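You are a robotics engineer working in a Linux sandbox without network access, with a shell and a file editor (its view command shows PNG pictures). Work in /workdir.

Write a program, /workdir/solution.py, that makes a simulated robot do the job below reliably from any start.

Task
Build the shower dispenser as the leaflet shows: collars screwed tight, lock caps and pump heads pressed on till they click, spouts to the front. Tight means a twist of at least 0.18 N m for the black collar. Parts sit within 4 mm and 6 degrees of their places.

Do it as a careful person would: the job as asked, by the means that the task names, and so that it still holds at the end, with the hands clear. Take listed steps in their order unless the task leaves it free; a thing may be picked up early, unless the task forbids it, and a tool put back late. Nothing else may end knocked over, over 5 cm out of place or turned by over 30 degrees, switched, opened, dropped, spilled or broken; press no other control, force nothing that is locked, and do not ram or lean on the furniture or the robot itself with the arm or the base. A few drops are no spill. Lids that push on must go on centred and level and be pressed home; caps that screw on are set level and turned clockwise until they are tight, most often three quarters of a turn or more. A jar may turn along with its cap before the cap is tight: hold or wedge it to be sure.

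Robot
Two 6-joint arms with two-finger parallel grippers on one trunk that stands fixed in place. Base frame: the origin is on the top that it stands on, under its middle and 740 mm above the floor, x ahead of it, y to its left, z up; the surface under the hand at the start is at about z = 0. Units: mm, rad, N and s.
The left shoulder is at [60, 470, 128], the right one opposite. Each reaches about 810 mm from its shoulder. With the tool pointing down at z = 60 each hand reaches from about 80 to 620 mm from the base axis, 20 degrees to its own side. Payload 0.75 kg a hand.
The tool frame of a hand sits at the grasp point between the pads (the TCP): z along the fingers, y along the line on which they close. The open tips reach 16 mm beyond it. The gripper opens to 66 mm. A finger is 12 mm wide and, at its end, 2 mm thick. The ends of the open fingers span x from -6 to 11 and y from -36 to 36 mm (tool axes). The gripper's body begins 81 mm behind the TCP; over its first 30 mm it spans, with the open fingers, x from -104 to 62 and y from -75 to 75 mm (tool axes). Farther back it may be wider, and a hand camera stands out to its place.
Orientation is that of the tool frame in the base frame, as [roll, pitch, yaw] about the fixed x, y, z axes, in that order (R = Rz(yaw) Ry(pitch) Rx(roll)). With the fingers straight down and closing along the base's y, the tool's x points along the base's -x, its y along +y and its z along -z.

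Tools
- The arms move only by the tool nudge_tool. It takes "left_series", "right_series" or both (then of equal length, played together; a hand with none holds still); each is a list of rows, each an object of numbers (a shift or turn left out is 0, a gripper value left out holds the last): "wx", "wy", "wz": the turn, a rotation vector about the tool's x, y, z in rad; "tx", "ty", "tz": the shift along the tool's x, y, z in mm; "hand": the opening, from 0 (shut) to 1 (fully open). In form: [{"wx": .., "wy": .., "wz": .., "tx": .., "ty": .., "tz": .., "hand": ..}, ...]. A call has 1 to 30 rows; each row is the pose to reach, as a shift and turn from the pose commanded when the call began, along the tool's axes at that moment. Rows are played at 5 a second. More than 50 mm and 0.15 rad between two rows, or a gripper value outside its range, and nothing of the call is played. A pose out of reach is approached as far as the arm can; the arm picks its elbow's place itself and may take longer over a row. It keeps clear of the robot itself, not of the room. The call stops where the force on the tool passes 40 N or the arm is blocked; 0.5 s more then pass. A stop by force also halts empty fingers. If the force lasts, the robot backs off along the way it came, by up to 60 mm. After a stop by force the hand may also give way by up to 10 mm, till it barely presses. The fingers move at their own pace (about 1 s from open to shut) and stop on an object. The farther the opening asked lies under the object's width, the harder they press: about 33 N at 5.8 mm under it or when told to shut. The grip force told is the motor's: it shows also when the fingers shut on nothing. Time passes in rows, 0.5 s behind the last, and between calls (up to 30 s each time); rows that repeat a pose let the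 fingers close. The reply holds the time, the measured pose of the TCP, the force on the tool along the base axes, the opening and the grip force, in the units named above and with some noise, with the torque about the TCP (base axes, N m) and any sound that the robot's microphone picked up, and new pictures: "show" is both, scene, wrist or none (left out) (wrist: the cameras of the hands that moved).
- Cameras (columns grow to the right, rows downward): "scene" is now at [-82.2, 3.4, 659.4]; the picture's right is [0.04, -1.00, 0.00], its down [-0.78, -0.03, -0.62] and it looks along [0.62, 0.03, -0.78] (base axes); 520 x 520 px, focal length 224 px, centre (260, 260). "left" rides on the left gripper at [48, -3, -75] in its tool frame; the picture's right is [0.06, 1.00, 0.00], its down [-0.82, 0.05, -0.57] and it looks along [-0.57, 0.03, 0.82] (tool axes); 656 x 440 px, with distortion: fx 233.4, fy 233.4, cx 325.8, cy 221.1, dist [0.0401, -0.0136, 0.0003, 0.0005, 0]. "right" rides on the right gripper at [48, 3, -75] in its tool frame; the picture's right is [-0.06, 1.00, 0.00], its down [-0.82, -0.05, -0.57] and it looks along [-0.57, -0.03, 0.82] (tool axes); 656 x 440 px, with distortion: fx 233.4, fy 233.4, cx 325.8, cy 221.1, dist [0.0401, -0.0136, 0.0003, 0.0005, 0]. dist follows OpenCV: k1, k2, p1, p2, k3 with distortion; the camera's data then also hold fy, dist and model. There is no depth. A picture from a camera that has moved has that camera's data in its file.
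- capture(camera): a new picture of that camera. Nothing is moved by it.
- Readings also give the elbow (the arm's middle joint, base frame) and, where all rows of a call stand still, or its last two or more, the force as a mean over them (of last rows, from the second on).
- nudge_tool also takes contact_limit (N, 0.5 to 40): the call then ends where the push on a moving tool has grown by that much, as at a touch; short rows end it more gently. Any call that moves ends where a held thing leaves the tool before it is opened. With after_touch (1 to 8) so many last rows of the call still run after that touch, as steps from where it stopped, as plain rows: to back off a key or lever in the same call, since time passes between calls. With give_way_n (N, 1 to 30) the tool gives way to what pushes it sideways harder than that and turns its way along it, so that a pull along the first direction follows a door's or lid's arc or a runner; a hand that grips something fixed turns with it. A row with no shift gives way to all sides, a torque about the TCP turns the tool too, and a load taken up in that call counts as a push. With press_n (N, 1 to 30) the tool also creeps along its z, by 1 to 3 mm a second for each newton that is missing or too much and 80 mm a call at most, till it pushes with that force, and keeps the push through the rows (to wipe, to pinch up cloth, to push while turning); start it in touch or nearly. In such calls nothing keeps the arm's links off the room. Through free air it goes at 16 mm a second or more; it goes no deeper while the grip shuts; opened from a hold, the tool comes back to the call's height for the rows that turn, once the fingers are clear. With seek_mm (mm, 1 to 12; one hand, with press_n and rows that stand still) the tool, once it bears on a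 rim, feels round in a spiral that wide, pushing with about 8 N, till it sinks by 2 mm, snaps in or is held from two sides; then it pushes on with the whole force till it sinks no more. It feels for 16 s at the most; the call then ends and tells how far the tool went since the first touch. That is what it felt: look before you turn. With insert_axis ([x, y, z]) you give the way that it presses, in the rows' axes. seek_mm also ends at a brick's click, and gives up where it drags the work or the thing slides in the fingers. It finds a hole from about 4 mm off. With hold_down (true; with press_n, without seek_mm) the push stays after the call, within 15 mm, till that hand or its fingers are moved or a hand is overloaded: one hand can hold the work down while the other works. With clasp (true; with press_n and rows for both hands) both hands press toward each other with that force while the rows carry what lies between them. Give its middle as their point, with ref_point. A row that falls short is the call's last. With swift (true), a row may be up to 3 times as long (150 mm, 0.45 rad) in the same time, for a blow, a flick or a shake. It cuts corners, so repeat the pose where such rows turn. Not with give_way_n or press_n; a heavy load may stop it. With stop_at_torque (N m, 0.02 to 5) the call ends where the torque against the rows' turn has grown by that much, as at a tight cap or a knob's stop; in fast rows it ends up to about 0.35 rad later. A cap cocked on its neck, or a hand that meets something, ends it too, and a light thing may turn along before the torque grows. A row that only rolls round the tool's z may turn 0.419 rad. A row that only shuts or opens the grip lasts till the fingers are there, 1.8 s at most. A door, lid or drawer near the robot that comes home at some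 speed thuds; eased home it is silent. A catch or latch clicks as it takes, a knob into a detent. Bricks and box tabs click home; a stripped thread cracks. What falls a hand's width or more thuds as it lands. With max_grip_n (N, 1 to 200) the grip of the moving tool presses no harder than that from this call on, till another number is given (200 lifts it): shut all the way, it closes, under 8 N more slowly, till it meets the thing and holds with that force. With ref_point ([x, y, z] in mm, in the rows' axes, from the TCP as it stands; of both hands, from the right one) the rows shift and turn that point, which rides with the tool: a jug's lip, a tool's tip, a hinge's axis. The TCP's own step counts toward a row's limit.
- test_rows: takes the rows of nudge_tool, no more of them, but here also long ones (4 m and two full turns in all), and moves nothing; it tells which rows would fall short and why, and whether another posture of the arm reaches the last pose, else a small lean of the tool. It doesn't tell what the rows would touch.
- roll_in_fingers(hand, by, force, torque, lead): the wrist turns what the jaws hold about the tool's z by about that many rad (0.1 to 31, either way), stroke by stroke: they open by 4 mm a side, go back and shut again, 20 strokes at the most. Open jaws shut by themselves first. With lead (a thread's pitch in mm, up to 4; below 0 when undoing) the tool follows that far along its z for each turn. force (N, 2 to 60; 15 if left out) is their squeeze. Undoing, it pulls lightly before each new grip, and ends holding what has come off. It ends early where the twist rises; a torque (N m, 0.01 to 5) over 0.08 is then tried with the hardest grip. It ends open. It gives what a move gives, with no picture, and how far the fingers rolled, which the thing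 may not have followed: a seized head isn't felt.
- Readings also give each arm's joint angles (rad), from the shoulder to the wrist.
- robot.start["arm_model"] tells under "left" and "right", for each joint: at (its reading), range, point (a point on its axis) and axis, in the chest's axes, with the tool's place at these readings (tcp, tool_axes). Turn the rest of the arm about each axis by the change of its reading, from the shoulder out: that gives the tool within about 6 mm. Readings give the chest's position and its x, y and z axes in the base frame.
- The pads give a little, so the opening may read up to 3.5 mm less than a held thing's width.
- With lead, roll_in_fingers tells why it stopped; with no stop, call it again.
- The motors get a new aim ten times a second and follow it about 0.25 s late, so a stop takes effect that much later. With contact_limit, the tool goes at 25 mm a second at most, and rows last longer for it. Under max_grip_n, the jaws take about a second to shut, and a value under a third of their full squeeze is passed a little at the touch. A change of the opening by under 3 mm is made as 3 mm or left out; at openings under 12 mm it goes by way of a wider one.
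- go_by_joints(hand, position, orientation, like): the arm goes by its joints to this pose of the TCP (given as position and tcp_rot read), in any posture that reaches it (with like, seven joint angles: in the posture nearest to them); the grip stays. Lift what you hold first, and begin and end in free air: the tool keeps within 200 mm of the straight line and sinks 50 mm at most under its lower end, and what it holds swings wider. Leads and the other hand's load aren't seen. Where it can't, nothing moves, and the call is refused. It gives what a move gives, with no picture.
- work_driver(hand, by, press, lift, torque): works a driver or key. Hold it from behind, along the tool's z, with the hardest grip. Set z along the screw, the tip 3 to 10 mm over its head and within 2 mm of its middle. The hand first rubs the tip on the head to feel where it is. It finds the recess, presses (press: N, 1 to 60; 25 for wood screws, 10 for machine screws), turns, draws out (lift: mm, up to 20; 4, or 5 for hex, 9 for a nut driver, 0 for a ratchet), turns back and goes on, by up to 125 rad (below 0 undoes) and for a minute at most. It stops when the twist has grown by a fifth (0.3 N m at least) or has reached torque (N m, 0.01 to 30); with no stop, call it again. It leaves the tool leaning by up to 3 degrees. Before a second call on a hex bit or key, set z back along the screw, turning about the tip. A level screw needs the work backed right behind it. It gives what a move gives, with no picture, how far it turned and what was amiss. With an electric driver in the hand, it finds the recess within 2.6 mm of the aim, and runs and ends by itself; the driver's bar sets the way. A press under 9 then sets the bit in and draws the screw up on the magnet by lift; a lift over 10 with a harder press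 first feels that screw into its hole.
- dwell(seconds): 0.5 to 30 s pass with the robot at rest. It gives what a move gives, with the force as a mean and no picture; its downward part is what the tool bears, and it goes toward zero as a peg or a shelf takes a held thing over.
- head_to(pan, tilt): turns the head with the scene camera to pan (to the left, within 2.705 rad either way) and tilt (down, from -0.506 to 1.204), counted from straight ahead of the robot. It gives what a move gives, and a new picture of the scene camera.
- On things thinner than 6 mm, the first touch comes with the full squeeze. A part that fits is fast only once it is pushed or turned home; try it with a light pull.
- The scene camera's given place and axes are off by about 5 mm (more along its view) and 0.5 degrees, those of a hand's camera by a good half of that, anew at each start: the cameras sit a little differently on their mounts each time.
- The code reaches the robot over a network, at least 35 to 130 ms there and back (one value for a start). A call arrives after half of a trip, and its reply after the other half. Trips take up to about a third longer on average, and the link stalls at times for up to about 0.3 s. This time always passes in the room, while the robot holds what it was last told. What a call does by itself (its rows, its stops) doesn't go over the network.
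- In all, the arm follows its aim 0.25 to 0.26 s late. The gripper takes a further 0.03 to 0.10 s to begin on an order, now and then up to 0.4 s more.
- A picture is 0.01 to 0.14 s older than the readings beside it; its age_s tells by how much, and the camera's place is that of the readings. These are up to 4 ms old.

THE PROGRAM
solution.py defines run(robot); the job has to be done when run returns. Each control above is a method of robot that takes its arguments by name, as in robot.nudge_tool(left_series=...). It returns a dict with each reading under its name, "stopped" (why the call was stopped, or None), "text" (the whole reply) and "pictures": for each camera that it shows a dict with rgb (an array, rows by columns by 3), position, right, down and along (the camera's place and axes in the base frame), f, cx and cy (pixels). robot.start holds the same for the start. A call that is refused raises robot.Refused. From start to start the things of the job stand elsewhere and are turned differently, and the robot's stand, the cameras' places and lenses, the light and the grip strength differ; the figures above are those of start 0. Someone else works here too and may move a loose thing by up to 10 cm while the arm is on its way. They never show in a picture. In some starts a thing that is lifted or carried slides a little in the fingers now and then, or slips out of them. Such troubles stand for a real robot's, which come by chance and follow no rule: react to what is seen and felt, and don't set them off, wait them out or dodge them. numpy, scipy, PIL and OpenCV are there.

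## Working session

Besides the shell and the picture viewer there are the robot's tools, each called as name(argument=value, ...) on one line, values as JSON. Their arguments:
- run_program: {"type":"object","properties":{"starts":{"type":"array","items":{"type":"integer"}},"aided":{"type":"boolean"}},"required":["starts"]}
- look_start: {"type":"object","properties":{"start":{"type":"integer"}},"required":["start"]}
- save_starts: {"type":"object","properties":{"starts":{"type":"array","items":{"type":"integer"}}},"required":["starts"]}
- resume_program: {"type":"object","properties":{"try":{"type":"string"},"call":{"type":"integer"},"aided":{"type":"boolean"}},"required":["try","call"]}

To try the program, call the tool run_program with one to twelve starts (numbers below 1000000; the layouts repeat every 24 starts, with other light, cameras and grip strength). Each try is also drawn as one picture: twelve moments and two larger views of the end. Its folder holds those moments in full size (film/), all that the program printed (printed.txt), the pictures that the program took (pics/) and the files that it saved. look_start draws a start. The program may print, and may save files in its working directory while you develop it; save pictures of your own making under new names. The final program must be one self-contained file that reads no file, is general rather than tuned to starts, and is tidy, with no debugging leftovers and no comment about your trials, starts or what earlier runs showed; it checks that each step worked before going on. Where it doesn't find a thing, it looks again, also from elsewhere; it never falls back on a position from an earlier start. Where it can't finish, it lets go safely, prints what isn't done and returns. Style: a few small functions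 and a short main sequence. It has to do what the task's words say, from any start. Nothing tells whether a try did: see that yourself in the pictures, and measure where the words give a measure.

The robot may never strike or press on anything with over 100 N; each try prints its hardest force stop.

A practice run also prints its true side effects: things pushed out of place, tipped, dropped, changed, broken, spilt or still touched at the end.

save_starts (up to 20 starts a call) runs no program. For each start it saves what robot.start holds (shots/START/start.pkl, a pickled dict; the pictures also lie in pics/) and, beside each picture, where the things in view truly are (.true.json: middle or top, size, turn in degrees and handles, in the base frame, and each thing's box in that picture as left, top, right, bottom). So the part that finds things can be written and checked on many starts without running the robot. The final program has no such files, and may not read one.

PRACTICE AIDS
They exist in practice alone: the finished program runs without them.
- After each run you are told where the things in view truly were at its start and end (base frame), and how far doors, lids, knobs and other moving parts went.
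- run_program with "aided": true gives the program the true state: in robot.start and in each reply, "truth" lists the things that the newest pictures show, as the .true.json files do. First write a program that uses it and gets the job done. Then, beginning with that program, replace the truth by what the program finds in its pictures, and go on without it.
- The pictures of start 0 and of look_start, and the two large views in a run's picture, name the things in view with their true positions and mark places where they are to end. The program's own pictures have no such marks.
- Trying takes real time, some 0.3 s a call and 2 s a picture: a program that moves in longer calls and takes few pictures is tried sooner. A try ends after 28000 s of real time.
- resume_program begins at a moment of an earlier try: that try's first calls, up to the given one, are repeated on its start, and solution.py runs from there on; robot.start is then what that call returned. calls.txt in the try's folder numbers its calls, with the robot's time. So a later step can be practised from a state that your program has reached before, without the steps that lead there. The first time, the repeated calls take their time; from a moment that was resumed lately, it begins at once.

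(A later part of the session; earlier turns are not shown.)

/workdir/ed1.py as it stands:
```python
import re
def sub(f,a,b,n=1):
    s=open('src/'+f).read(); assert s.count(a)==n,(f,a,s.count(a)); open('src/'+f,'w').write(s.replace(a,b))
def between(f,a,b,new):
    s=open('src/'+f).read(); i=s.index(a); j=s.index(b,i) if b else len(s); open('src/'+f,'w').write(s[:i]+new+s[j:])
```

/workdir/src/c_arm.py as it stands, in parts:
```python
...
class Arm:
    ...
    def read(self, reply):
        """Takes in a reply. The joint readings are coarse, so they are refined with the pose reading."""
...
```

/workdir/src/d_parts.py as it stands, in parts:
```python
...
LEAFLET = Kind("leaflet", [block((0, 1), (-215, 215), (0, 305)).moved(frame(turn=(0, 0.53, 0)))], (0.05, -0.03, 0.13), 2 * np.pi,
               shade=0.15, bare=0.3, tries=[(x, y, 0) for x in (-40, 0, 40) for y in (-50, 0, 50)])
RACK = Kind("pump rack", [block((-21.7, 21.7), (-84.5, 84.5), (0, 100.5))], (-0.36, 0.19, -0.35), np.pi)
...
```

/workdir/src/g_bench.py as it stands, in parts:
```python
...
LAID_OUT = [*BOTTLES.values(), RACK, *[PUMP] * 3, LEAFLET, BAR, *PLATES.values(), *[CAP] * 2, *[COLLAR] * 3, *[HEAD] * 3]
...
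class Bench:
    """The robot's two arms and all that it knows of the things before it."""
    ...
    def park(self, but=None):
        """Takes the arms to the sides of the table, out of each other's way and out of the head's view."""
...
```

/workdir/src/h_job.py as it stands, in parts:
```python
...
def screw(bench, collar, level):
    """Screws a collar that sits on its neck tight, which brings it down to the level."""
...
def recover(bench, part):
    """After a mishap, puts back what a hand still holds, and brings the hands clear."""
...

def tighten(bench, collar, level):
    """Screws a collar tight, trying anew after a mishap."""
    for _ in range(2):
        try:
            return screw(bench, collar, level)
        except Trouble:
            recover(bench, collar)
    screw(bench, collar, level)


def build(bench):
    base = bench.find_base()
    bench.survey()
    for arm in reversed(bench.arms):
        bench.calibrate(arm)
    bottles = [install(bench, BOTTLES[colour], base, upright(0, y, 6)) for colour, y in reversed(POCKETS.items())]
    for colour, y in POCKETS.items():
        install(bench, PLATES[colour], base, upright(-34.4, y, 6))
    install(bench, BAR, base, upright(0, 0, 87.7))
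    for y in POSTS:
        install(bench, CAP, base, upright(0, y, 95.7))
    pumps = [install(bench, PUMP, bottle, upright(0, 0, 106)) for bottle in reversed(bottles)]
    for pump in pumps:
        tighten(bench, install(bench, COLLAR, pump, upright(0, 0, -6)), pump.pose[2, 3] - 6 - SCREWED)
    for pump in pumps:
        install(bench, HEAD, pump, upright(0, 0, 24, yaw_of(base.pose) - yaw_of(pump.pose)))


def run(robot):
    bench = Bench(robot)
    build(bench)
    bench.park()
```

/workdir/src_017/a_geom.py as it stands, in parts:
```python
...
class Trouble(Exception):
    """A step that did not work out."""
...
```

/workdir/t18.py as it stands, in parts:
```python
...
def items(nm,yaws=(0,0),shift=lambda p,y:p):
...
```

```bash
cd /workdir && cat src/g_bench.py src/f_plan.py
```

```text
# ---------------------------------------------------------------- the bench: what is where, and getting about

LAID_OUT = [*BOTTLES.values(), RACK, *[PUMP] * 3, LEAFLET, BAR, *PLATES.values(), *[CAP] * 2, *[COLLAR] * 3, *[HEAD] * 3]
PANS = (0.0, 0.4, -0.4)
BASE_VIEWS = ((0, 25, 150, 200), (40, 15, 110, 190), (-35, 40, 200, 190), (0, 5, 60, 185), (70, 20, 120, 185), (0, 45, 260, 230),
              (20, 35, 170, 210), (-20, 20, 110, 200))


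class Bench:
    """The robot's two arms and all that it knows of the things before it."""

    def __init__(self, robot):
        self.robot, self.arms = robot, [Arm(robot, side) for side in ("left", "right")]
        self.built, self.fixed, self.loose = [], [], []
        self.stands, self.mistaken, self.surveys = {}, [], 0

    def solids(self, without=None, sure=False):
        things = [thing for thing in self.built + self.fixed + [thing for thing in self.loose if thing.sure or not sure] if thing is not without]
        return ROBOT + [solid for thing in things for solid in thing.solids] + sum(self.stands.values(), [])

    def clear(self, arm, path):
        """Whether the hand and its load keep well away from everything along these joint angles."""
        obstacles = self.solids(arm.load)
        points = dots(placed(arm.load.kind.solids, arm.held)) if arm.load else np.zeros((0, 3))
        return all(clearances(arm, arm.pose_at(joints, arm.errors), arm.width, obstacles, points).min() > 14 for joints in path)

    def hover(self, arm, tool):
        """The pose above a tool pose at which the hand has room to open fully."""
        poses = [arm.within_reach(raised(tool, rise)) for rise in HOVER + np.arange(0, 100, 15)]
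        return next((pose for pose in poses if clearances(arm, pose, OPEN, self.solids()).min() > 6), poses[-1])

    def travel(self, arm, goal):
        """Goes up, across and down to the goal, no higher than it takes for the hand and its load to clear everything."""
        goal = arm.within_reach(goal)
        for height in max(arm.pose[2, 3], goal[2, 3]) + np.arange(0, 220, 15):
            start, end = (arm.within_reach(raised(pose, height - pose[2, 3])) for pose in (arm.pose, goal))
            across = arm.path(start, end)
            if self.clear(arm, across):
                up = arm.path(arm.pose, start, 20) if height > arm.pose[2, 3] + 1 else []
                down = arm.path(end, goal, 15) if height > goal[2, 3] + 1 else []
                return arm.go(up + across + down)
        raise Trouble(f"no clear way for the {arm.side} arm")

    def watch(self, arm, judge):
        """Gives what the judge makes of the hand's view. Where that fails, the hand looks from either side and comes back."""
        here = arm.pose
        with suppress(Trouble):
            return judge(arm.look())
        for aside in (45, -45):
            ways = (arm.path(raised(here, rise), raised(here, rise) @ frame((0, aside, 0))) for rise in (15, 45, 75, 105))
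            for way in itertools.islice((way for way in ways if self.clear(arm, way)), 1):
                way = arm.path(here, arm.pose_at(way[0], arm.errors), 15) + way
                arm.go(way)
                try:
                    with suppress(Trouble):
                        return judge(arm.look())
                finally:
                    arm.go(way[::-1] + [arm.joints_for(here)])
        return judge(arm.look())

    def park(self, but=None):
        """Takes the arms to the sides of the table, out of each other's way and out of the head's view."""
        for arm in self.arms:
            side = np.sign(arm.shoulder[1])
            rest = pointing(arm.shoulder + (260, 40 * side, 130), 0.15 * side)
            if arm is not but and norm(gap(arm.pose, rest)[:3]) > 40:
                arm.regain()
                self.travel(arm, rest)

    def register(self, view):
        """The move that carries the built-up dispenser to where a hand's view shows it."""
        solids = [solid for thing in self.built for solid in thing.solids]
        hiders = [solid for thing in self.loose for solid in thing.solids]
        for scale in (1, 3):
            fit = Fit(view, solids, view.pose, scale * np.array([2, 2, 2, 0.008, 0.008, 0.008]), hiders)
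            if fit.match > 0.58 - 0.06 * scale:
                return fit.move
        raise Trouble("the dispenser is not seen where it should be")

    def seat(self, view, part, host, offset):
        """Where a hand's view shows the held part's place, going by the host's outline close to it."""
        move = self.register(view)
        goal = move @ host.pose @ offset
        guides = [solid for thing in host.stack for solid in placed(thing.solids, move)]
        hiders = [solid for thing in self.built if thing not in host.stack for solid in placed(thing.solids, move)]
        fit = Fit(view, guides, goal, (1.5, 1.5, 0.2, 1e-4, 1e-4, 1e-4), part.solids + hiders, near=part.kind.solids[0].moved(goal))
        if fit.match < 0.55 or fit.count < 25:
            return goal
        for thing in host.stack if host.kind is not BASE else ():
            thing.pose = inv(move) @ fit.move @ move @ thing.pose
        return fit.move @ goal

    def head_view(self):
        """The head's view of the table, each time from another side."""
        self.park()
        self.surveys += 1
        return View(self.robot.head_to(pan=PANS[self.surveys % len(PANS) - 1], tilt=1.0)["pictures"]["scene"])

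    def find_base(self):
        for _ in PANS:
            match, pose = spot(self.head_view(), BASE, ROBOT)
            if match > 0.4:
                self.surveys -= 1
                self.fasten(Thing(BASE, upright(*pose[:2, 3], 0, yaw_of(pose))))
                return self.built[0]
        raise Trouble("the dispenser's base is not found")

    def survey(self):
        """Looks with the head for all things that no hand's camera has made sure of."""
        view, base = self.head_view(), self.built[0]
        fit = Fit(view, base.solids, base.pose, (5, 5, 8, 0.003, 0.003, 0.015), [s for t in self.built[1:] for s in t.solids])
        view.pose = inv(fit.move) @ view.pose
        self.loose = [thing for thing in self.loose if thing.sure]
        self.fixed = [thing for thing in self.fixed if thing.sure or len(self.built) > 1]
        for kind in LAID_OUT:
            if sum(thing.kind is kind for thing in self.built + self.fixed + self.loose) < LAID_OUT.count(kind):
                pose = self.hanger() if kind is PUMP else spot(view, kind, self.solids() + self.mistaken)[1]
                if pose is not None:
                    (self.fixed if kind in (RACK, LEAFLET) else self.loose).append(Thing(kind, pose))

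    def hanger(self):
        """The place on the rack that no known pump accounts for."""
        known = [thing.pose for thing in self.loose + self.fixed] + [thing.source for thing in self.built[1:]]
        places = [rack.pose @ upright(0, y, PUMP.rest) for rack in self.fixed if rack.kind is RACK for y in HANGERS]
        return max(places, key=lambda place: min(norm(gap(place, pose)[:3]) for pose in known), default=None)

    def forget(self, part):
        """Drops a part that is not to be had where it was seen; the next few surveys pass that spot over."""
        self.mistaken = [*self.mistaken[-2:], lathe((20, 0), (20, 20)).moved(part.pose)]
        self.loose.remove(part)

    def fasten(self, part, host=None):
        """Counts a part as built in. All that is on one bottle shifts together."""
        part.stack = host.stack if host and host.kind is not BASE else []
        part.stack.append(part)
        self.built.append(part)
        self.loose = [thing for thing in self.loose if thing is not part]

    def calibrate(self, arm):
        """Learns the camera's place on the hand and the arm's offsets, from views of the base."""
        base, seen = self.built[0], []
        bearing = np.arctan2(*(base.pose[:3, 3] - arm.shoulder)[1::-1])
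        self.park(but=arm)
        for swing, tilt, back, height in BASE_VIEWS:
            heading = bearing - np.sign(bearing) * np.radians(swing)
            point = apply(upright(*base.pose[:2, 3], 0, heading), (-back, 0, height))
            tool = arm.within_reach(pointing(point, heading, np.radians(tilt)))
            if len(seen) < 6 and strain(arm, tool) < np.inf and clearances(arm, tool, OPEN, self.solids()).min() > 25:
                self.travel(arm, tool)
                seen.append((arm.look().picture, arm.joints))
        arm.find_mount([picture for picture, _ in seen])
        hiders = [solid for thing in self.loose for solid in thing.solids]
        for picture, joints in seen + seen:
            if not any(joints is sighting[0] for sighting in arm.sightings):
                view = arm.view(picture, joints)
                pivot = frame(arm.pose_at(joints, arm.errors)[:3, 3])
                fit = Fit(view, base.solids, pivot, np.repeat((5, 0.02) if arm.sightings else (8, 0.05), 3), hiders)
                if fit.match > 0.6:
                    arm.learn(joints, view, fit, pivot)
        if len(arm.sightings) < 3:
            raise Trouble(f"the {arm.side} hand's camera does not find the base")

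    def locate(self, view, part):
        """Updates a loose part and its neighbours from a hand's view."""
        match, pose = spot(view, part.kind, self.solids(part), part.pose)
        if match < part.kind.match:
            raise Missing(f"the {part.kind.name} is not where it was seen")
        part.pose, part.sure = pose, True
        for other in self.loose + self.fixed:
            if other is not part and norm(gap(other.pose, pose)[:2]) < 130:
                match, better = spot(view, other.kind, self.solids(other), other.pose)
                if match > max(0.55, other.kind.match + 0.1):
                    other.pose, other.sure = better, True

    def free_spots(self):
        """Bare places on the table that both arms reach, the roomiest first."""
        spots = grid(((120, 300), (-140, 141)), 20) + (0, 0, 5)
        room = np.min([solid.distance(spots) for solid in self.solids()], axis=0)
        ranks = np.argsort(norm(spots - (200, 0, 0), axis=1) / 10 - np.minimum(room, 70))
        return [spots[i, :2] for i in ranks[:20] if room[i] > 38]


# ---------------------------------------------------------------- choosing grips

HOVER = 45.0
ROBOT = [lathe((50, 0), (50, 12)), lathe((40, 0), (40, 500)).moved(frame(turn=(0, -0.25, 0))),
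         *(lathe(*profile, y=y).moved(frame((60, 0, 0))) for y in (470, -470)
           for profile in (((100, 0), (100, 20)), ((55, 0), (55, 150))))]
HAND_BOXES = [((-33, 33), (-75, 75), (-81,)), ((-33, 33), (-75, 75), (-120,)), ((44, 68), (-22, 22), (-74, -100)),
              ((-115, -40), (-30, 30), (-95, -147))]
HAND = np.array([(x, y, z) for xs, ys, zs in HAND_BOXES for z in zs
                 for x in np.linspace(*xs, 1 + int(np.ptp(xs) / 10)) for y in np.linspace(*ys, 1 + int(np.ptp(ys) / 10))])


def dots(solids):
    """Points along the edges of solids, a few mm apart."""
    ends = [solid.points[edge] for solid in solids for edge in solid.edges]
    return np.unique(np.vstack([np.linspace(a, b, 2 + int(norm(b - a) / 6)) for a, b in ends]).round(), axis=0)


FINGER_DOTS = dots([Solid(FINGER), Solid(KNUCKLE)])


def clearances(arm, tool, opening, obstacles, load=np.zeros((0, 3))):
    """How far the hand, the forearm and the points of a load stay from the table and from each obstacle."""
    swing, shoulder = arm.joints_for(tool)[:2]
    elbow = apply(arm.root @ frame(turn=(0, 0, swing)) @ frame(turn=(0, shoulder, 0)), (0, 0, arm.links[0]))
    limb = np.linspace(apply(tool, (0, 0, -arm.links[2])), elbow, 10)
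    fine = apply(tool, np.vstack([*both_fingers(FINGER_DOTS, opening), load]))
    points = np.vstack([fine, apply(tool, HAND), limb])
    padding = np.repeat([0, 4, 45], [len(fine), len(HAND), len(limb)])
    return np.array([(points[:, 2] - padding).min(), *((solid.distance(points) - padding).min() for solid in obstacles)])


def strain(arm, tool):
    """How awkward the arm's posture is at a tool pose; infinite where it cannot be taken."""
    _, _, elbow, forearm, bend, roll = arm.joints_for(tool)
    if arm.span(tool) > REACH or elbow > 2.8 or not 0.2 < bend < 2.05 or abs(forearm) > 1.3 or abs(roll) > 2.3:
        return np.inf
    return 0.3 * roll ** 2 + 0.5 * forearm ** 2 + (max(arm.span(tool) - 565, 0) / 25) ** 2 + (max(0.45 - bend, 0) / 0.2) ** 2


def crowding(arm, tool, opening, obstacles):
    """How cramped the hand is at a tool pose; infinite where it would touch something."""
    gaps = clearances(arm, tool, opening, obstacles)
    return np.inf if gaps.min() < 0.3 else np.sum((np.maximum(12 - gaps[1:], 0) / 6) ** 2)


def grip_on(kind, heading, tilt):
    """The tool's pose in a part's own frame, for a heading and a tilt in degrees."""
    tool = pointing(kind.tips, np.radians(heading), np.radians(tilt)) @ frame((-2.5 if tilt else 0, 0, -9))
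    return raised(tool, kind.tips[2] - apply(tool, FINGER)[:, 2].min())


@dataclass
class Plan:
    cost: float
    arm: Arm
    kind: Kind              # how the part is held
    grip: np.ndarray        # the tool in the part's frame
    goal: np.ndarray
    spin: np.ndarray        # the turn of the part at its goal that leaves it looking the same


def best_plan(arms, kind, part, goal, obstacles, tried=()):
    """The easiest way for one arm to take a part to the goal, or None; grips like those already tried count as harder."""
    known = {}

    def cached(rate, arm, tool, *more):
        key = rate, arm.side, (tool.round(2) + 0).tobytes()
        if key not in known:
            known[key] = rate(arm, tool, *more)
        return known[key]

    def posture(arm, tool):
        return strain(arm, tool) + strain(arm, raised(tool, kind.lift))

    spins = [upright(0, 0, 0, yaw) for yaw in np.arange(0, 6.28, kind.period or np.pi / 12)]
    plans = []
    for arm, tilt, heading, rise in itertools.product(arms, kind.tilts, kind.headings, kind.rises):
        grip = raised(grip_on(kind, heading, tilt), rise)
        cost = cached(posture, arm, part.pose @ grip) + (tilt / 20) ** 2 + rise / 2
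        cost += sum(3 * np.exp(-norm(gap(tool, part.pose @ grip) / np.repeat((30, 0.35), 3)) ** 2) for other, tool in tried if other is arm)
        plans += [Plan(cost + cached(posture, arm, goal @ spin @ grip), arm, kind, grip, goal, spin) for spin in spins if cost < np.inf]
    best, least = None, np.inf
    for plan in sorted(plans, key=lambda plan: plan.cost):
        if plan.cost >= least:
            break
        plan.cost += sum(cached(crowding, plan.arm, pose @ plan.grip, kind.opening, obstacles) for pose in (part.pose, goal @ plan.spin))
        if plan.cost < least and plan.arm.permits(part.pose @ plan.grip):
            best, least = plan, plan.cost
    return best
```

```bash
cd /workdir && cat src/c_arm.py src/d_parts.py
```

```text
# ---------------------------------------------------------------- arms

OPEN = 66.0
REACH = 596.0
STIFFNESS = np.array([43, 265, 227, 10, 37, 10]) * 1000.0
MOUNTS = {"left": frame((47.7, -3.1, -75.3), (-0.4902, -0.4616, 1.4601)),
          "right": frame((47.7, 3.1, -75.3), (-0.4691, -0.4982, 1.5746))}
FINGER = [(-1.1, 0, 16), (8.6, 0, 16), (8.6, 2, 16), (-1.1, 2, 16), (18.6, 24.3, -34.6), (-31, 8, -62), (-31, 30, -62),
          (0, 30, -66), (19, 5.5, -34.6)]
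KNUCKLE = [(x, y, z) for y in (7, 27) for x, z in ((24.5, -44), (26, -64), (-20, -64), (17, -33))]
FINGER_LINES = [[(-2.1, 0.3, 13.3), (-21.1, 5.6, -37.9)], [(0.8, 0, 16), (6.6, 0, 16)], [(9.1, 3.1, 13.5), (16.6, 19.8, -24.5)]]


def both_fingers(points, width):
    return [(np.array(points) + (0, width / 2, 0)) * (1, side, 1) for side in (1, -1)]


def pointing(point, heading, tilt=0.0):
    """A tool pose with the fingers down, swung toward the heading by the tilt; the camera is on the near side."""
    return upright(*point, heading) @ frame(turn=(0, np.pi - tilt, 0))


class Arm:
    """One arm. Its joints are: swing, shoulder, elbow, forearm roll, wrist bend and tool roll.

    The readings are off by joint offsets and a shift, which are learnt from pictures of the dispenser's base.
    """

    def __init__(self, robot, side):
        self.robot, self.side = robot, side
        model = robot.start["arm_model"][side]
        chest = np.eye(4)
        chest[:3] = np.c_[np.transpose(robot.start["chest axes"]), robot.start["chest position"]]
        shoulder, elbow, wrist, tcp = np.array([*(model["point"][k] for k in (1, 3, 5)), model["tcp"]])
        self.root = chest @ frame(shoulder)
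        self.shoulder = self.root[:3, 3]
        self.links = norm(elbow - shoulder), norm(wrist - elbow), norm(tcp - wrist)
        self.errors, self.sightings, self.mount = np.zeros(9), [], MOUNTS[side]
        self.way, self.trim = np.zeros(6), np.zeros((2, 6))
        tool = frame(tcp, Rotation.from_matrix(np.transpose(model["tool_axes"])).as_rotvec())
        joints = self.unchain(chest @ tool)
        self.signs = np.sign((np.delete(model["axis"], 2, 0) @ chest[:3, :3].T * self.chain(joints)[1][3:].T).sum(1))
        self.zeros = joints - self.signs * np.delete(model["at"], 2)
        self.load, self.held, self.sounds, self.permitted = None, np.eye(4), "", {}
        self.read(robot.start)
        self.aim, self.lost = self.joints, True

    def chain(self, joints):
        """The tool's pose at these joint angles, and its rate of change with each."""
        pose, axes, points = self.root, [], []
        for angle, axis, length in zip(joints, (2, 1, 1, 2, 1, 2), (0, *self.links[:2], 0, self.links[2], 0)):
            axes.append(pose[:3, axis])
            points.append(pose[:3, 3])
            pose = pose @ frame(turn=angle * np.eye(3)[axis]) @ frame((0, 0, length))
        return pose, np.c_[np.cross(axes, pose[:3, 3] - np.array(points)), axes].T

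    def unchain(self, pose):
        upper, fore, hand = self.links
        pose = inv(self.root) @ pose
        x, y, z = apply(pose, (0, 0, -hand))
        elbow = np.arccos(np.clip((x * x + y * y + z * z - upper ** 2 - fore ** 2) / (2 * upper * fore), -1, 1))
        shoulder = np.arctan2(np.hypot(x, y), z) - np.arctan2(fore * np.sin(elbow), upper + fore * np.cos(elbow))
        swing = np.arctan2(y, x)
        r = inv(upright(0, 0, 0, swing) @ frame(turn=(0, shoulder + elbow, 0))) @ pose
        return np.array([swing, shoulder, elbow, np.arctan2(r[1, 2], r[0, 2]), lean_of(r), np.arctan2(r[2, 1], -r[2, 0])])

    def pose_at(self, joints, errors):
        return frame(errors[6:]) @ self.chain(joints + errors[:6])[0]

    def joints_for(self, pose):
        return self.unchain(frame(-self.errors[6:]) @ pose) - self.errors[:6]

    @property
    def pose(self):
        return self.pose_at(self.joints, self.errors)

    def over(self, pose):
        return self.pose[2, 3] - pose[2, 3]

    def span(self, pose):
        """How far the wrist is from the shoulder at this tool pose."""
        return norm(apply(pose, (0, 0, -self.links[2])) - self.shoulder - self.errors[6:])

    def within_reach(self, pose):
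        """The pose, with the tool leant outward as far as the arm needs to get there."""
        axis = np.cross(pose[:3, 3] - self.shoulder, (0, 0, 1))
        for _ in range(200):
            if self.span(pose) <= REACH:
                return pose
            pose = shifted(pose, np.r_[0, 0, 0, 0.005 * axis / norm(axis)])
        raise Trouble(f"the {self.side} arm cannot reach that far")

    def read(self, reply):
        """Takes in a reply. The joint readings are coarse, so they are refined with the pose reading."""
        joints = self.zeros + self.signs * np.delete(reply[self.side + "_joint angles"], 2)
        pose, rates = self.chain(joints)
        told = frame(reply[self.side + "_position"], Rotation.from_euler("xyz", reply[self.side + "_tcp_rot"]).as_rotvec())
        weighted = rates.T * np.repeat([1e-4, 1.0], 3)
        self.joints = joints + np.linalg.solve(weighted @ rates + np.eye(6), weighted @ gap(pose, told))
        self.width, self.reply = reply[self.side + "_width"], reply
        self.sounds += reply.get("heard", "")
        if self.load:
            self.load.pose = self.pose @ self.held

    def lag(self, joints, way):
        """How far the command has to lead each joint against friction and sag, as it moves the given way."""
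        lever = -self.chain(joints)[1][2] / 1000
        ahead = np.array([2.8, 9.6 - 27.7 * lever[1] + 33.3 * lever[4], 1.3, 2.9, 2.1, 3.0]) / 1000 + self.trim[0]
        behind = np.array([-2.8, 3.7 - 102 * lever[1] + 66.5 * lever[4], -13.5, -2.9, -4.4 - 19.5 * lever[4], -3.0]) / 1000 + self.trim[1]
        return (ahead * (1 + way) + behind * (1 - way)) / 2

    def rows(self, aims):
        """Rows that lead through the commanded joint angles, each within the limits of a step."""
        path, last = [], self.aim
        for aim in aims:
            step = gap(self.chain(last)[0], self.chain(aim)[0])
            count = int(max(norm(step[:3]) / 42, norm(step[3:]) / 0.13)) + 1
            path += [last + (aim - last) * (k + 1) / count for k in range(count)]
            last = aim
        return path

    def series(self, path):
        origin = inv(self.chain(self.aim)[0])
        return [dict(zip(("tx", "ty", "tz", "wx", "wy", "wz"), twist(origin @ self.chain(aim)[0]).tolist())) for aim in path]

    def permits(self, tool):
        """Whether the robot lets the arm come down to a tool pose; close to its shoulder, it is asked."""
        key = (tool.round(2) + 0).tobytes()
        if key not in self.permitted and norm(tool[:2, 3] - self.shoulder[:2]) < 230:
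            inward = (self.shoulder - tool[:3, 3]) * (1, 1, 0)
            above = upright(*(4 * inward / norm(inward))[:2], 150) @ tool
            path = self.path(self.pose, above)[::-3][:20][::-1] + self.plumb(above, -153, 40)
            self.permitted[key] = "short" not in self.robot.test_rows(**{self.side + "_series": self.series(path)})["text"]
        return self.permitted.get(key, True)

    def play(self, aims, opening=None, **limits):
        """Sends commanded joint angles to the arm; tells whether it got through them all."""
        path = self.rows(aims)
        for first in range(0, len(path), 30):
            part = path[first:first + 30]
            series = self.series(part)
            for row in series if opening is not None else ():
                row["hand"] = min(1.0, opening / OPEN)
            self.read(self.robot.nudge_tool(**{self.side + "_series": series}, **limits))
            self.aim = part[-1]
            if self.reply["stopped"] or "out of reach" in self.reply["text"]:
                self.aim, self.lost = self.joints, True
                if self.load and self.width < self.load.kind.width - 6:
                    raise Trouble(f"the {self.load.kind.name} slipped out of the fingers")
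                return False
        return True

    def follow(self, path, push=0.0, free=True, **options):
        """Goes through joint angles, bearing down with the push (N). In free air the lag's trim is learnt."""
        last, aims, self.way = self.joints, [], np.zeros(6)
        for joints in path:
            self.way = np.clip(self.way + (joints - last) / 0.0015, -1, 1)
            aims.append(joints + self.lag(joints, self.way) - push * self.chain(joints)[1][2] / STIFFNESS)
            last = joints
        done = self.play(aims, **options)
        if done and free and not self.lost:
            driven = np.array([self.way == 1, self.way == -1])
            self.trim += driven * (0.4 * np.clip(last - self.joints, -0.005, 0.005) - 0.25 * self.trim)
        return done

    def path(self, start, goal, pace=35.0):
        """Joint angles along a straight way, at most pace mm apart, easing in and out while the wrist turns evenly."""
        ends = np.array([self.joints_for(start), self.joints_for(goal)])
        length = max(norm(gap(start, goal)[:3]) / pace, np.abs(ends[1] - ends[0]).max() / 0.13)
        path = []
        for time in np.linspace(0, 1, int(1.5 * length) + 4)[1:]:
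            share = time * time * (3 - 2 * time)
            pose = self.pose_at((1 - share, share) @ ends, self.errors)
            point = (1 - share) * start[:3, 3] + share * goal[:3, 3]
            swings = [np.arctan2(*(p - self.shoulder)[1::-1]) for p in (pose[:3, 3], point)]
            path.append(self.joints_for(self.within_reach(shifted(pose, np.r_[point - pose[:3, 3], 0, 0, swings[1] - swings[0]]))))
        return path

    def plumb(self, start, rise, pace=8.0):
        """Joint angles along a way straight up or down."""
        times = np.linspace(0, 1, int(1.5 * abs(rise) / pace) + 3)[1:]
        return [self.joints_for(self.within_reach(raised(start, rise * t * t * (3 - 2 * t)))) for t in times]

    def rates(self, point):
        """How a point of the tool shifts, and the tool turns, with each joint."""
        pose, rates = self.chain(self.joints + self.errors[:6])
        return np.vstack([rates[:3] + np.cross(rates[3:].T, pose[:3, :3] @ point).T, rates[3:]])

    def arc(self, point):
        """How the shoulder alone moves a point of the tool, for each mm that it sinks."""
        rate = self.rates(point)[:3, 1]
        return rate / -rate[2]

    def swirl(self, depth, radius):
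        """Lowers the hand by the shoulder alone, as the jerks of the other heavy joints would throw it sideways.

        Meanwhile the wrist swings the load round in a spiral that grows to the radius, so that it slips off a rim.
        """
        self.way = np.eye(6)[1]
        start, rates, aims = self.joints + self.lag(self.joints, self.way), self.rates(self.held[:3, 3]), []
        for time in np.linspace(0, 1, 73 if radius else 9)[1:]:
            aside = apply(upright(0, 0, 0, 18 * np.pi * time), (radius * min(1.2 * time, 1, 16 - 16 * time), 0, 0))
            aims.append(start + np.r_[0, -depth * time / rates[2, 1], 0, np.linalg.solve(rates[[0, 1, 5], 3:], aside)])
        return self.play(aims)

    def go(self, path):
        """A move through free air."""
        if not self.follow(path):
            raise Trouble(f"the {self.side} arm was stopped: {self.reply['stopped']}")

    def settle(self, goal, point=(0, 0, 0), within=0.5, turn=0.01, tries=4):
        """Brings a point of the tool to where the goal has it; the light wrist joints take the finest steps."""
        goal = self.within_reach(goal)
        for _ in range(tries):
            miss = gap(self.pose @ frame(point), goal @ frame(point))
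            if norm(miss[:2]) < within and abs(miss[2]) < 3 * within and norm(miss[3:]) < turn:
                return
            step = self.joints_for(goal) - self.joints
            if np.abs(step).max() < 0.03:
                weights = np.array([1, 1, 0.33, *[within / turn] * 3])
                used = (np.abs(step) > 0.0035) | (np.arange(6) > 2)
                step = np.linalg.lstsq(weights[:, None] * self.rates(point) * used, weights * miss, rcond=None)[0]
            self.follow([self.joints + share * step for share in (0.5, 0.85, 1)])

    def regain(self):
        """Tells the arm its command afresh, in free air, after a call that left it unknown."""
        if self.lost:
            aim = self.joints + self.lag(self.joints, self.way)
            pose = self.chain(aim)[0]
            with suppress(self.robot.Refused):
                self.read(self.robot.go_by_joints(hand=self.side, position=pose[:3, 3].tolist(), like=self.reply[self.side + "_joint angles"],
                                                  orientation=Rotation.from_matrix(pose[:3, :3]).as_euler("xyz").tolist()))
                self.aim, self.lost = aim, False

    def grip(self, opening):
        self.play([self.aim], opening)

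    def view(self, picture, joints):
        tool = self.pose_at(joints, self.errors)
        fingers = [Solid(points) for piece in (FINGER, KNUCKLE) for points in both_fingers(piece, self.width)]
        return View(picture, tool @ self.mount, placed(fingers, tool))

    def look(self):
        self.play([self.aim], show="wrist")
        return self.view(self.reply["pictures"][self.side], self.joints)

    def find_mount(self, pictures):
        """Fixes the camera's place on the hand from the open fingers' edges in these pictures."""
        lines = [Solid(lines=both_fingers(line, self.width)) for line in FINGER_LINES]
        drawn = MOUNTS[self.side]
        fits = [Fit(View(picture, drawn), lines, drawn, (4, 4, 4, 0.003, 0.003, 0.003)) for picture in pictures]
        step = np.median([fit.step for fit in fits if fit.match > 0.6] or [np.zeros(6)], axis=0)
        self.mount = drawn @ inv(frame(step[:3], step[3:]))

    def learn(self, joints, view, fit, pivot):
        """Refines the joint offsets with a view, taken at these joints, in which the base was fitted about the pivot."""
        noise = fit.covariance + np.diag(np.array([0.6, 0.6, 0.6, 0.003, 0.003, 0.003]) ** 2)
        self.sightings.append((joints, inv(pivot) @ fit.move @ pivot, inv(pivot) @ view.pose, pivot, inv(np.linalg.cholesky(noise))))
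        self.calibrate()

    def calibrate(self):
        spread = np.array([0.04, 0.03, 0.03, 0.03, 0.04, 0.04, 12, 12, 5])

        def misses(errors):
            seen = [weights @ twist(inv(pivot) @ self.pose_at(joints, errors) @ self.mount @ inv(camera) @ move)
                    for joints, move, camera, pivot, weights in self.sightings]
            return np.r_[np.ravel(seen), errors / spread]

        self.errors = least_squares(misses, self.errors, loss="soft_l1", x_scale=spread).x


# ---------------------------------------------------------------- the things and their shapes

@dataclass(eq=False)
class Kind:
    """A shape, with its origin in the middle of the face that it stands on, and how it is found and handled."""
    name: str
    solids: list                    # the first is its main body
    tone: tuple                     # against the table, as logarithms: brightness, red over green, blue over green
    period: float = 0.0             # the least turn after which it looks the same; 0 if it is round
    shade: float = 0.35             # how much its brightness counts
    bare: float = 1.0               # how much of the table around it is bare
    match: float = 0.5              # the least share of its outline that shows from close by
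    rest: float = 0.0               # how high its origin lies where it is laid out
    stand: tuple = ()               # the solids that it lies on there
    tries: tuple = ((0, 0, 0),)     # x, y and yaw, from a rough pose, at which its outline is tried
    tips: tuple = (0, 0, 4)         # where the fingers take it: between them, and at the height of their tips
    width: float = 0.0              # across the grip
    room: float = 6.0               # between it and each open finger
    headings: tuple = tuple(range(0, 360, 15))      # of its grips, in degrees
    tilts: tuple = (-12, 0, 12, 24, 35)
    rises: tuple = (0,)             # of the fingertips over their usual height
    stages: tuple = ()              # x and z, from its place, at which it passes a rim on the way in
    floor: float = -2.0             # the height over its place that it is lowered to
    slack: float = 3.5              # how far short of that it may be let go
    snap: bool = False              # whether it has to be pressed home with force

    @property
    def opening(self):
        return self.width + 2 * self.room

    @property
    def lift(self):
        return self.stages[0][1] + 10

    @property
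    def top(self):
        return max(solid.points[:, 2].max() for solid in self.solids)


@dataclass(eq=False)
class Thing:
    kind: Kind
    pose: np.ndarray
    source: np.ndarray = None       # where it was last picked up
    tried: tuple = ()               # the arms and tool poses with which it has been gone for
    sure: bool = False              # whether a hand's camera has seen it there
    stack: list = None              # once built in: itself and the things that shift with it

    @property
    def solids(self):
        return placed(self.kind.solids, self.pose)


POCKETS = {"green": 80.0, "orange": 0.0, "purple": -80.0}
TONES = {"green": (-0.42, -0.58, -0.34), "orange": (-0.55, 0.52, -0.86), "purple": (-0.92, 0.3, 0.63)}
POSTS = (128.0, -128.0)
HANGERS = (56.0, 0.0, -56.0)
TURNS = [(0, 0, k * np.pi / 8) for k in range(16)]

POCKET = [block((-30.1, 30.1), (-30.1, 30.1), (5.5, 33.3)), block((-41.6, -38.6), (-29.8, 29.8), (5.5, 14.7)),
          *(block((-41.6, -30), (side * 26.8, side * 29.8), (5.5, 23.1)) for side in (1, -1)),
          *(block((-41.6, -38.8), (side * 22.7, side * 27.3), (14.2, 23.1)) for side in (1, -1))]
POST = [lathe((7.9, 5.5), (7.9, 87.7)), lathe((4, 87), (4, 104), (2, 106))]

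BASE = Kind("base", [Solid([(x, side * y, z) for side in (1, -1) for xs, y, z in
                            (((-53.7, 45), 150, -2.4), ((-53.7, 45), 150, 5.6), ((-53, 44.3), 149.3, 6.8)) for x in xs]),
                     *(solid for y in POCKETS.values() for solid in placed(POCKET, upright(0, y))),
                     *(solid for y in POSTS for solid in placed(POST, upright(0, y)))], (-1.5, -0.08, 0.15), 2 * np.pi)
LEAFLET = Kind("leaflet", [block((0, 1), (-215, 215), (0, 305)).moved(frame(turn=(0, 0.53, 0)))], (0.05, -0.03, 0.13), 2 * np.pi,
               shade=0.15, bare=0.3, tries=[(x, y, 0) for x in (-40, 0, 40) for y in (-50, 0, 50)])
RACK = Kind("pump rack", [block((-21.7, 21.7), (-84.5, 84.5), (0, 100.5))], (-0.36, 0.19, -0.35), np.pi)
BOTTLES = {colour: Kind(colour + " bottle",
                        [Solid(rounded_square(25.1, 5.6, 0) + rounded_square(25.1, 5.6, 77.7) + rounded_square(21.4, 3.6, 81.4)),
                         lathe((12, 81), (12, 105), (11, 106), bore=8.4)],
                        tone, np.pi / 2, bare=0.3, tries=TURNS[:4], tips=(0, 0, 86), width=24, room=8, stages=((0, 27.3),))
           for colour, tone in TONES.items()}
PLATES = {colour: Kind(colour + " name plate", [block((-3.5, 3.5), (-26, 26), (0, 36))], tone, 2 * np.pi, bare=0.1, rest=4,
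                       stand=[block((-14, 14), (-34, 34), (-4, 10))], tips=(-2.5, 0, 26), width=52, room=2.2, headings=(0,),
                       tilts=(26, 33), stages=((-1.5, 27.3), (0.2, 17.1)), match=0.44) for colour, tone in TONES.items()}
BAR = Kind("lock bar", [block((-21, 21), (-142.3, 142.3), (0, 8), [*((y, 13.5) for y in POCKETS.values()), *((y, 4.4) for y in POSTS)])],
           (-0.27, -0.01, 0.06), np.pi, shade=0.2, rest=12, stand=[block((-30, 30), (y - 7, y + 7), (-12, 0)) for y in (35, -35)],
           tries=[(0, y, 0) for y in (-70, -35, 0, 35, 70)], tips=(0, 0, -3), width=42, room=5, headings=(90, 270),
           stages=((0, 24.3),), slack=8, match=0.72)
CAP = Kind("lock cap", [lathe((8.9, 0), (8.9, 16.1), (6, 18))], (-1.0, 0.8, -0.16), tips=(0, 0, 4), width=18, rises=(0, 5),
           stages=((0, 10),), snap=True)
PUMP = Kind("pump", [lathe((6.8, 1), (6.8, 23.6)), lathe((12, 0), (12, 1.3)), lathe((3.6, 23), (3.6, 31.8), (2.6, 32.8)),
                     lathe((3, -35.5), (7.4, -28.7), (7.4, 0.5)), lathe((3, -92), (3, -35))], (0.0, -0.03, 0.13), rest=100.2,
            tips=(0, 0, 7), width=13.6, tilts=(0, 12, 24, 35, 43, 50), stages=((0, 92), (0, 33)), match=0.4)
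COLLAR = Kind("collar", [lathe((16.2, 0), (16.8, 15.8), (16.1, 18), bore=8)], (-1.35, 0, 0.07), tips=(0, 0, 3), width=32, room=5,
              rises=(0, 6), stages=((0, 38.8), (0, 15)), floor=8.0)
HEAD = Kind("pump head", [lathe((9.3, 0), (9.3, 19)), lathe((10.3, 9.8), (10.3, 19.8), (7.5, 20.7), (1, 21)),
                          lathe((3.3, 10), (3.3, 32.5)).moved(frame((0, 0, 15), (0, -np.pi / 2, 0)))], (-0.45, 0.02, 0), 2 * np.pi,
            tries=TURNS, tips=(0, 0, 5), width=20.6, headings=(0, 18, -18, 180, 162, -162), rises=(0, 4), stages=((0, 8.8),),
            snap=True, match=0.36)
HEAD_LENGTHWISE = replace(HEAD, tips=(-11.1, 0, 5), width=42.8, headings=(90, 80, 100, 270, 260, 280), tilts=(-24, -12, 0))
```

```bash
cd /workdir && cat src/z_hooks.py | head -120 && head -30 src/a_geom.py && cat build.py
```

```text
# ================= DEV HOOKS
import pickle, traceback, time as _time, sys as _sys
np.set_printoptions(precision=2, suppress=True, linewidth=220)
DEV = dict(calls=[], fits=[], moves=[], notes=[])
_LOGF = open("dev.txt", "w")
def dlog(*a):
    t = DEV["calls"][-1][2].get("time",0) if DEV["calls"] else 0
    print("[%d %.0f]" % (len(DEV["calls"]), t), *a, file=_LOGF, flush=True)
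class Proxy:
    def __init__(s, r): s.r = r; s.start = r.start; s.Refused = r.Refused; DEV["start"] = s.strip(r.start, 0)
    def strip(s, rep, n):
        for c, p in rep.get("pictures", {}).items(): p["file"] = "%03d_%s" % (n, c)
        out = dict(rep); out["pictures"] = {c: {k: v for k, v in p.items() if k != "rgb"} for c, p in rep.get("pictures", {}).items()}
        return out
    def __getattr__(s, name):
        def call(**kw):
            rep = getattr(s.r, name)(**kw)
            DEV["calls"].append((name, kw, s.strip(rep, len(DEV["calls"]) + 1)))
            if rep.get("stopped"): dlog("STOP", name, rep["stopped"][:150])
            if "heard" in rep: dlog("HEARD", rep["heard"])
            if "out of reach" in rep["text"]: dlog("REACH", [l for l in rep["text"].splitlines() if "out of reach" in l])
            return rep
        return call
_vi = View.__init__
def _vinit(self, picture, *a, **k):
    _vi(self, picture, *a, **k); self.file = picture.get("file")
View.__init__ = _vinit
_SEEN = {}
def _raw(solids): return [_SEEN.setdefault(s.points.tobytes(), (s.points.astype(np.float32), s.planes.astype(np.float32), s.edges, s.normals.astype(np.float32), s.bores)) for s in solids]
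_fi = Fit.__init__
def _finit(self, view, solids, pivot, spread, hiders=(), *a, **k):
    _fi(self, view, solids, pivot, spread, hiders, *a, **k)
    f = _sys._getframe(1)
    while f.f_code.co_name in ("<genexpr>", "<listcomp>"): f = f.f_back
    who = f.f_code.co_name + "<" + f.f_back.f_code.co_name
    if who.startswith("find_mount") or who.startswith("fitted") and (f.f_locals["share"] == 1 or "scene" in view.file or self.match < 0.4): return
    DEV["fits"].append(dict(who=who, file=view.file, pose=view.pose, solids=_raw(solids), hiders=_raw([*hiders, *view.hiders]), pivot=pivot, spread=spread, move=self.move, match=self.match, step=self.step, fill=self.fill, count=self.count))
    if not who.startswith(("fitted", "calibrate")): dlog("   fit", len(DEV["fits"]) - 1, who, view.file, self.step * [1, 1, 1, 57.3, 57.3, 57.3], "m %.2f n %d f %.2f" % (self.match, self.count, self.fill))
Fit.__init__ = _finit
_af = Arm.follow
def _follow(self, path, push=0.0, free=True, **o):
    q0, trim = self.joints, self.trim.copy(); done = _af(self, path, push, free, **o)
    DEV["moves"].append(dict(n=len(DEV["calls"]), side=self.side, who=_sys._getframe(1).f_code.co_name, q0=q0, want=path[-1], q=self.joints, aim=self.aim, way=self.way, trim=trim, push=push, free=free, done=done, lost=self.lost, rows=len(path), errors=self.errors))
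    return done
Arm.follow = _follow
def _trace(owner, name, fmt):
    f = owner[name] if isinstance(owner, dict) else getattr(owner, name)
    def g(*a, **k):
        try: r = f(*a, **k)
        except Trouble as e: dlog(name.upper(), "TROUBLE", e); raise
        try: dlog(name.upper(), fmt(r, *a, **k))
        except ZeroDivisionError: pass
        except Exception as e: dlog(name.upper(), "fmt", e)
        return r
    owner.__setitem__(name, g) if isinstance(owner, dict) else setattr(owner, name, g)
def _p(T): return "(%.1f %.1f %.1f | %.1f %.1f %.1f)" % (*T[:3, 3], *(57.3 * twist(upright(0, 0, 0, -yaw_of(T)) @ T)[3:5]), 57.3 * yaw_of(T))
def _g(a, b): return "(%.1f %.1f %.1f | %.1f %.1f %.1f)" % tuple(gap(a, b) * [1, 1, 1, 57.3, 57.3, 57.3])
_G = globals()
_trace(_G, "take", lambda r, b, p, g: "%s %s" % (p.kind.name, (r or 1 / 0) and "%s tilt %.0f cost %.1f w %.1f" % (r.arm.side + "-relay" * (r.goal is not g) + "-long" * (r.kind is HEAD_LENGTHWISE), 57.3 * (np.pi - lean_of(r.grip)), r.cost, r.arm.width)))
_trace(_G, "lower", lambda r, a, t, rim, f, rad: "%.1f rim %s floor %s r %s off %s F %s" % (r, rim, f, rad, _g(t, a.pose), a.reply[a.side + "_force"]))
_trace(_G, "press", lambda r, a, t: "%s off %s %s" % (r, _g(t, a.pose), " ".join("%d:%.1f" % (m["push"], a.pose_at(m["q"], a.errors)[2, 3] - t[2, 3]) for m in DEV["moves"][-5:] if m["who"] == "press")))
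_trace(_G, "inspect", lambda r, b, a, p: "%s %s" % (p.kind.name, _p(inv(b.built[0].pose) @ p.pose)))
_trace(_G, "line_up", lambda r, b, a, h, o, z, bias: "%s z %.1f bias %s miss %s" % (a.load.kind.name, z, bias, _g(raised(r, z) @ a.held, a.load.pose)))
_trace(_G, "pass_rim", lambda r, *a: r)
_trace(Bench, "locate", lambda r, b, v, p: "%s %s %s" % (p.kind.name, _p(p.pose), [(i, round(f["match"], 2)) for i, f in enumerate(DEV["fits"]) if f["file"] == v.file][:4]))
_trace(_G, "recover", lambda r, *a: "")
_trace(_G, "move_part", lambda r, *a: r)
_trace(Bench, "survey", lambda r, b: " ".join("%s %.0f %.0f;" % (t.kind.name, *t.pose[:2, 3]) for t in b.built[:1] + b.fixed + b.loose))
_trace(Bench, "calibrate", lambda r, b, a: "%s %d %s" % (a.side, len(a.sightings), a.errors * ([1000] * 6 + [1] * 3)))
_trace(_G, "turn_down", lambda r, a, t: "%.2f w %.1f %s h %s" % (r, a.width, [round(1000 * (m["aim"][5] - m["q"][5])) for m in DEV["moves"][-5:]],
    " ".join("%.1f" % (a.pose_at(m["q"], a.errors)[2, 3] - t[2, 3]) for m in list(itertools.takewhile(lambda m: m["who"] == "roll_to", DEV["moves"][::-1]))[::-5])))
_trace(_G, "screw", lambda r, *a: "")
_trace(_G, "put", lambda r, *a: 1 / 0)
_trace(_G, "set_down", lambda r, *a: "")
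_trace(Bench, "hover", lambda r, b, a, t: (r[2, 3] - t[2, 3] > 50 or 1 / 0) and round(r[2, 3] - t[2, 3]))
_trace(Bench, "register", lambda r, *a: 1 / 0)
ALLK = [BASE, PUMP, *LAID_OUT]
def snap(b):
    things = b.built + b.fixed + b.loose
    return copy.deepcopy(dict(things=[(t.kind.name, t.pose, t.source, t.sure, t.stack and [things.index(u) for u in t.stack]) for t in things], n=(len(b.built), len(b.fixed)), surveys=b.surveys,
        stands={k.name: [s.points for s in v] for k, v in b.stands.items()},
        arms=[dict({k: getattr(a, k) for k in ("errors", "mount", "way", "trim", "held", "aim", "lost")}, load=things.index(a.load) if a.load else None) for a in b.arms]))
def unsnap(robot, d):
    b = Bench(robot); K = {k.name: k for k in ALLK}; things = [Thing(K[n], p, s, sure=u) for n, p, s, u, _ in d["things"]]; stacks = {}
    for t, x in zip(things, d["things"]):
        if x[4]: t.stack = stacks.setdefault(tuple(x[4]), [things[i] for i in x[4]])
    i, j = d["n"]; b.built, b.fixed, b.loose, b.surveys = things[:i], things[i:i + j], things[i + j:], d["surveys"]
    b.stands = {K[k]: [Solid(p) for p in v] for k, v in d["stands"].items()}
    for a, x in zip(b.arms, d["arms"]):
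        a.__dict__.update(x); a.load = None if x["load"] is None else things[x["load"]]; a.read(robot.start)
    return b
DEV["snaps"] = []
def _snapped(name):
    f = _G[name]
    def g(b, *a, **k):
        DEV["snaps"].append((len(DEV["calls"]), name, snap(b))); return f(b, *a, **k)
    _G[name] = g
for _n in ("put", "install", "screw"): _snapped(_n)
ATTEMPTS = 6
_inst = install
def install(bench, kind, host, offset):
    try: return _inst(bench, kind, host, offset)
    except Trouble as e:
        dlog("GIVEUP", e); print("GIVEUP", e)
        if kind in PLATES.values() or kind in (CAP, HEAD): return None
        raise
_run = run
def run(robot):
    try: _run(Proxy(robot))
    except BaseException: dlog(traceback.format_exc()); print(traceback.format_exc()[-300:])
    finally: pickle.dump(DEV, open("dev.pkl", "wb"))
"""Builds the shower dispenser: finds each part, fits its outline in the hand cameras, and sets it in place.

Lengths are in mm and angles in rad. A pose is a 4 x 4 matrix in the robot's base frame.
"""
import copy
import itertools
from collections import Counter
from contextlib import suppress
from dataclasses import dataclass, replace
from functools import cached_property

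import cv2
import numpy as np
from numpy.linalg import inv, norm
from scipy.optimize import least_squares
from scipy.spatial import ConvexHull
from scipy.spatial.transform import Rotation


class Trouble(Exception):
    """A step that did not work out."""


class Missing(Trouble):
    """A part that is not to be had where it was seen."""


# ---------------------------------------------------------------- geometry

def frame(shift=(0, 0, 0), turn=(0, 0, 0)):
# build.py [extra.py|-] [nohooks]
import sys,glob
s=''.join(open(f).read() for f in sorted(glob.glob('/workdir/src/[a-y]_*.py')))
if len(sys.argv)>1 and sys.argv[1]!='-': s+='\n\n'+open(sys.argv[1]).read()
if len(sys.argv)<3: s+=open('/workdir/src/z_hooks.py').read()
compile(s,'solution.py','exec'); open('/workdir/solution.py','w').write(s); print(len(s.splitlines()),'lines')
```

```bash
cd /workdir && cat > e3.py <<'EOF'
from ed1 import *
f='src/h_job.py'
s=open(f).read()
a=s.index('def tighten('); b=s.index('def build(')
s=s[:a]+'''def tighten(bench, collar, level):
    """Screws a collar tight, trying anew after a mishap."""
    for _ in range(3):
        try:
            return screw(bench, collar, level)
        except Trouble as mishap:
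            trouble = mishap
            recover(bench, collar)
    raise Trouble(f"a collar is not tight: {trouble}")


'''+s[b:]
a=s.index('def run(')
s=s[:a]+'''def run(robot):
    bench = Bench(robot)
    try:
        build(bench)
    except (Trouble, robot.Refused) as mishap:
        left = Counter(LAID_OUT) - Counter([RACK, LEAFLET, *(thing.kind for thing in bench.built)])
        print(f"Not done: {mishap}. Still to be fitted:", ", ".join(f"{count} x {kind.name}" for kind, count in left.items()) or "nothing")
    try:
        for part in [arm.load for arm in bench.arms if arm.load]:
            recover(bench, part)
        bench.park()
    except (Trouble, robot.Refused) as mishap:
        print(f"The hands are not parked: {mishap}.")
'''
open(f,'w').write(s)
EOF
python3 e3.py && python3 build.py && export OMP_NUM_THREADS=1 OPENBLAS_NUM_THREADS=1 && timeout 300 python3 mock.py 0 2>&1 | tail -5
```

```text
1505 lines
0 16s [497, 3208] boL24:2 boR24:2 boL0:0 plL26:11 plL26:11 plL26:9 baL0:4 caL0:2 caR0:2 puR35:5 puR12:3 puR0:1 coR24:3 coR12:1 coR0:1 heL12:2 heR12:4 heR12:1
```

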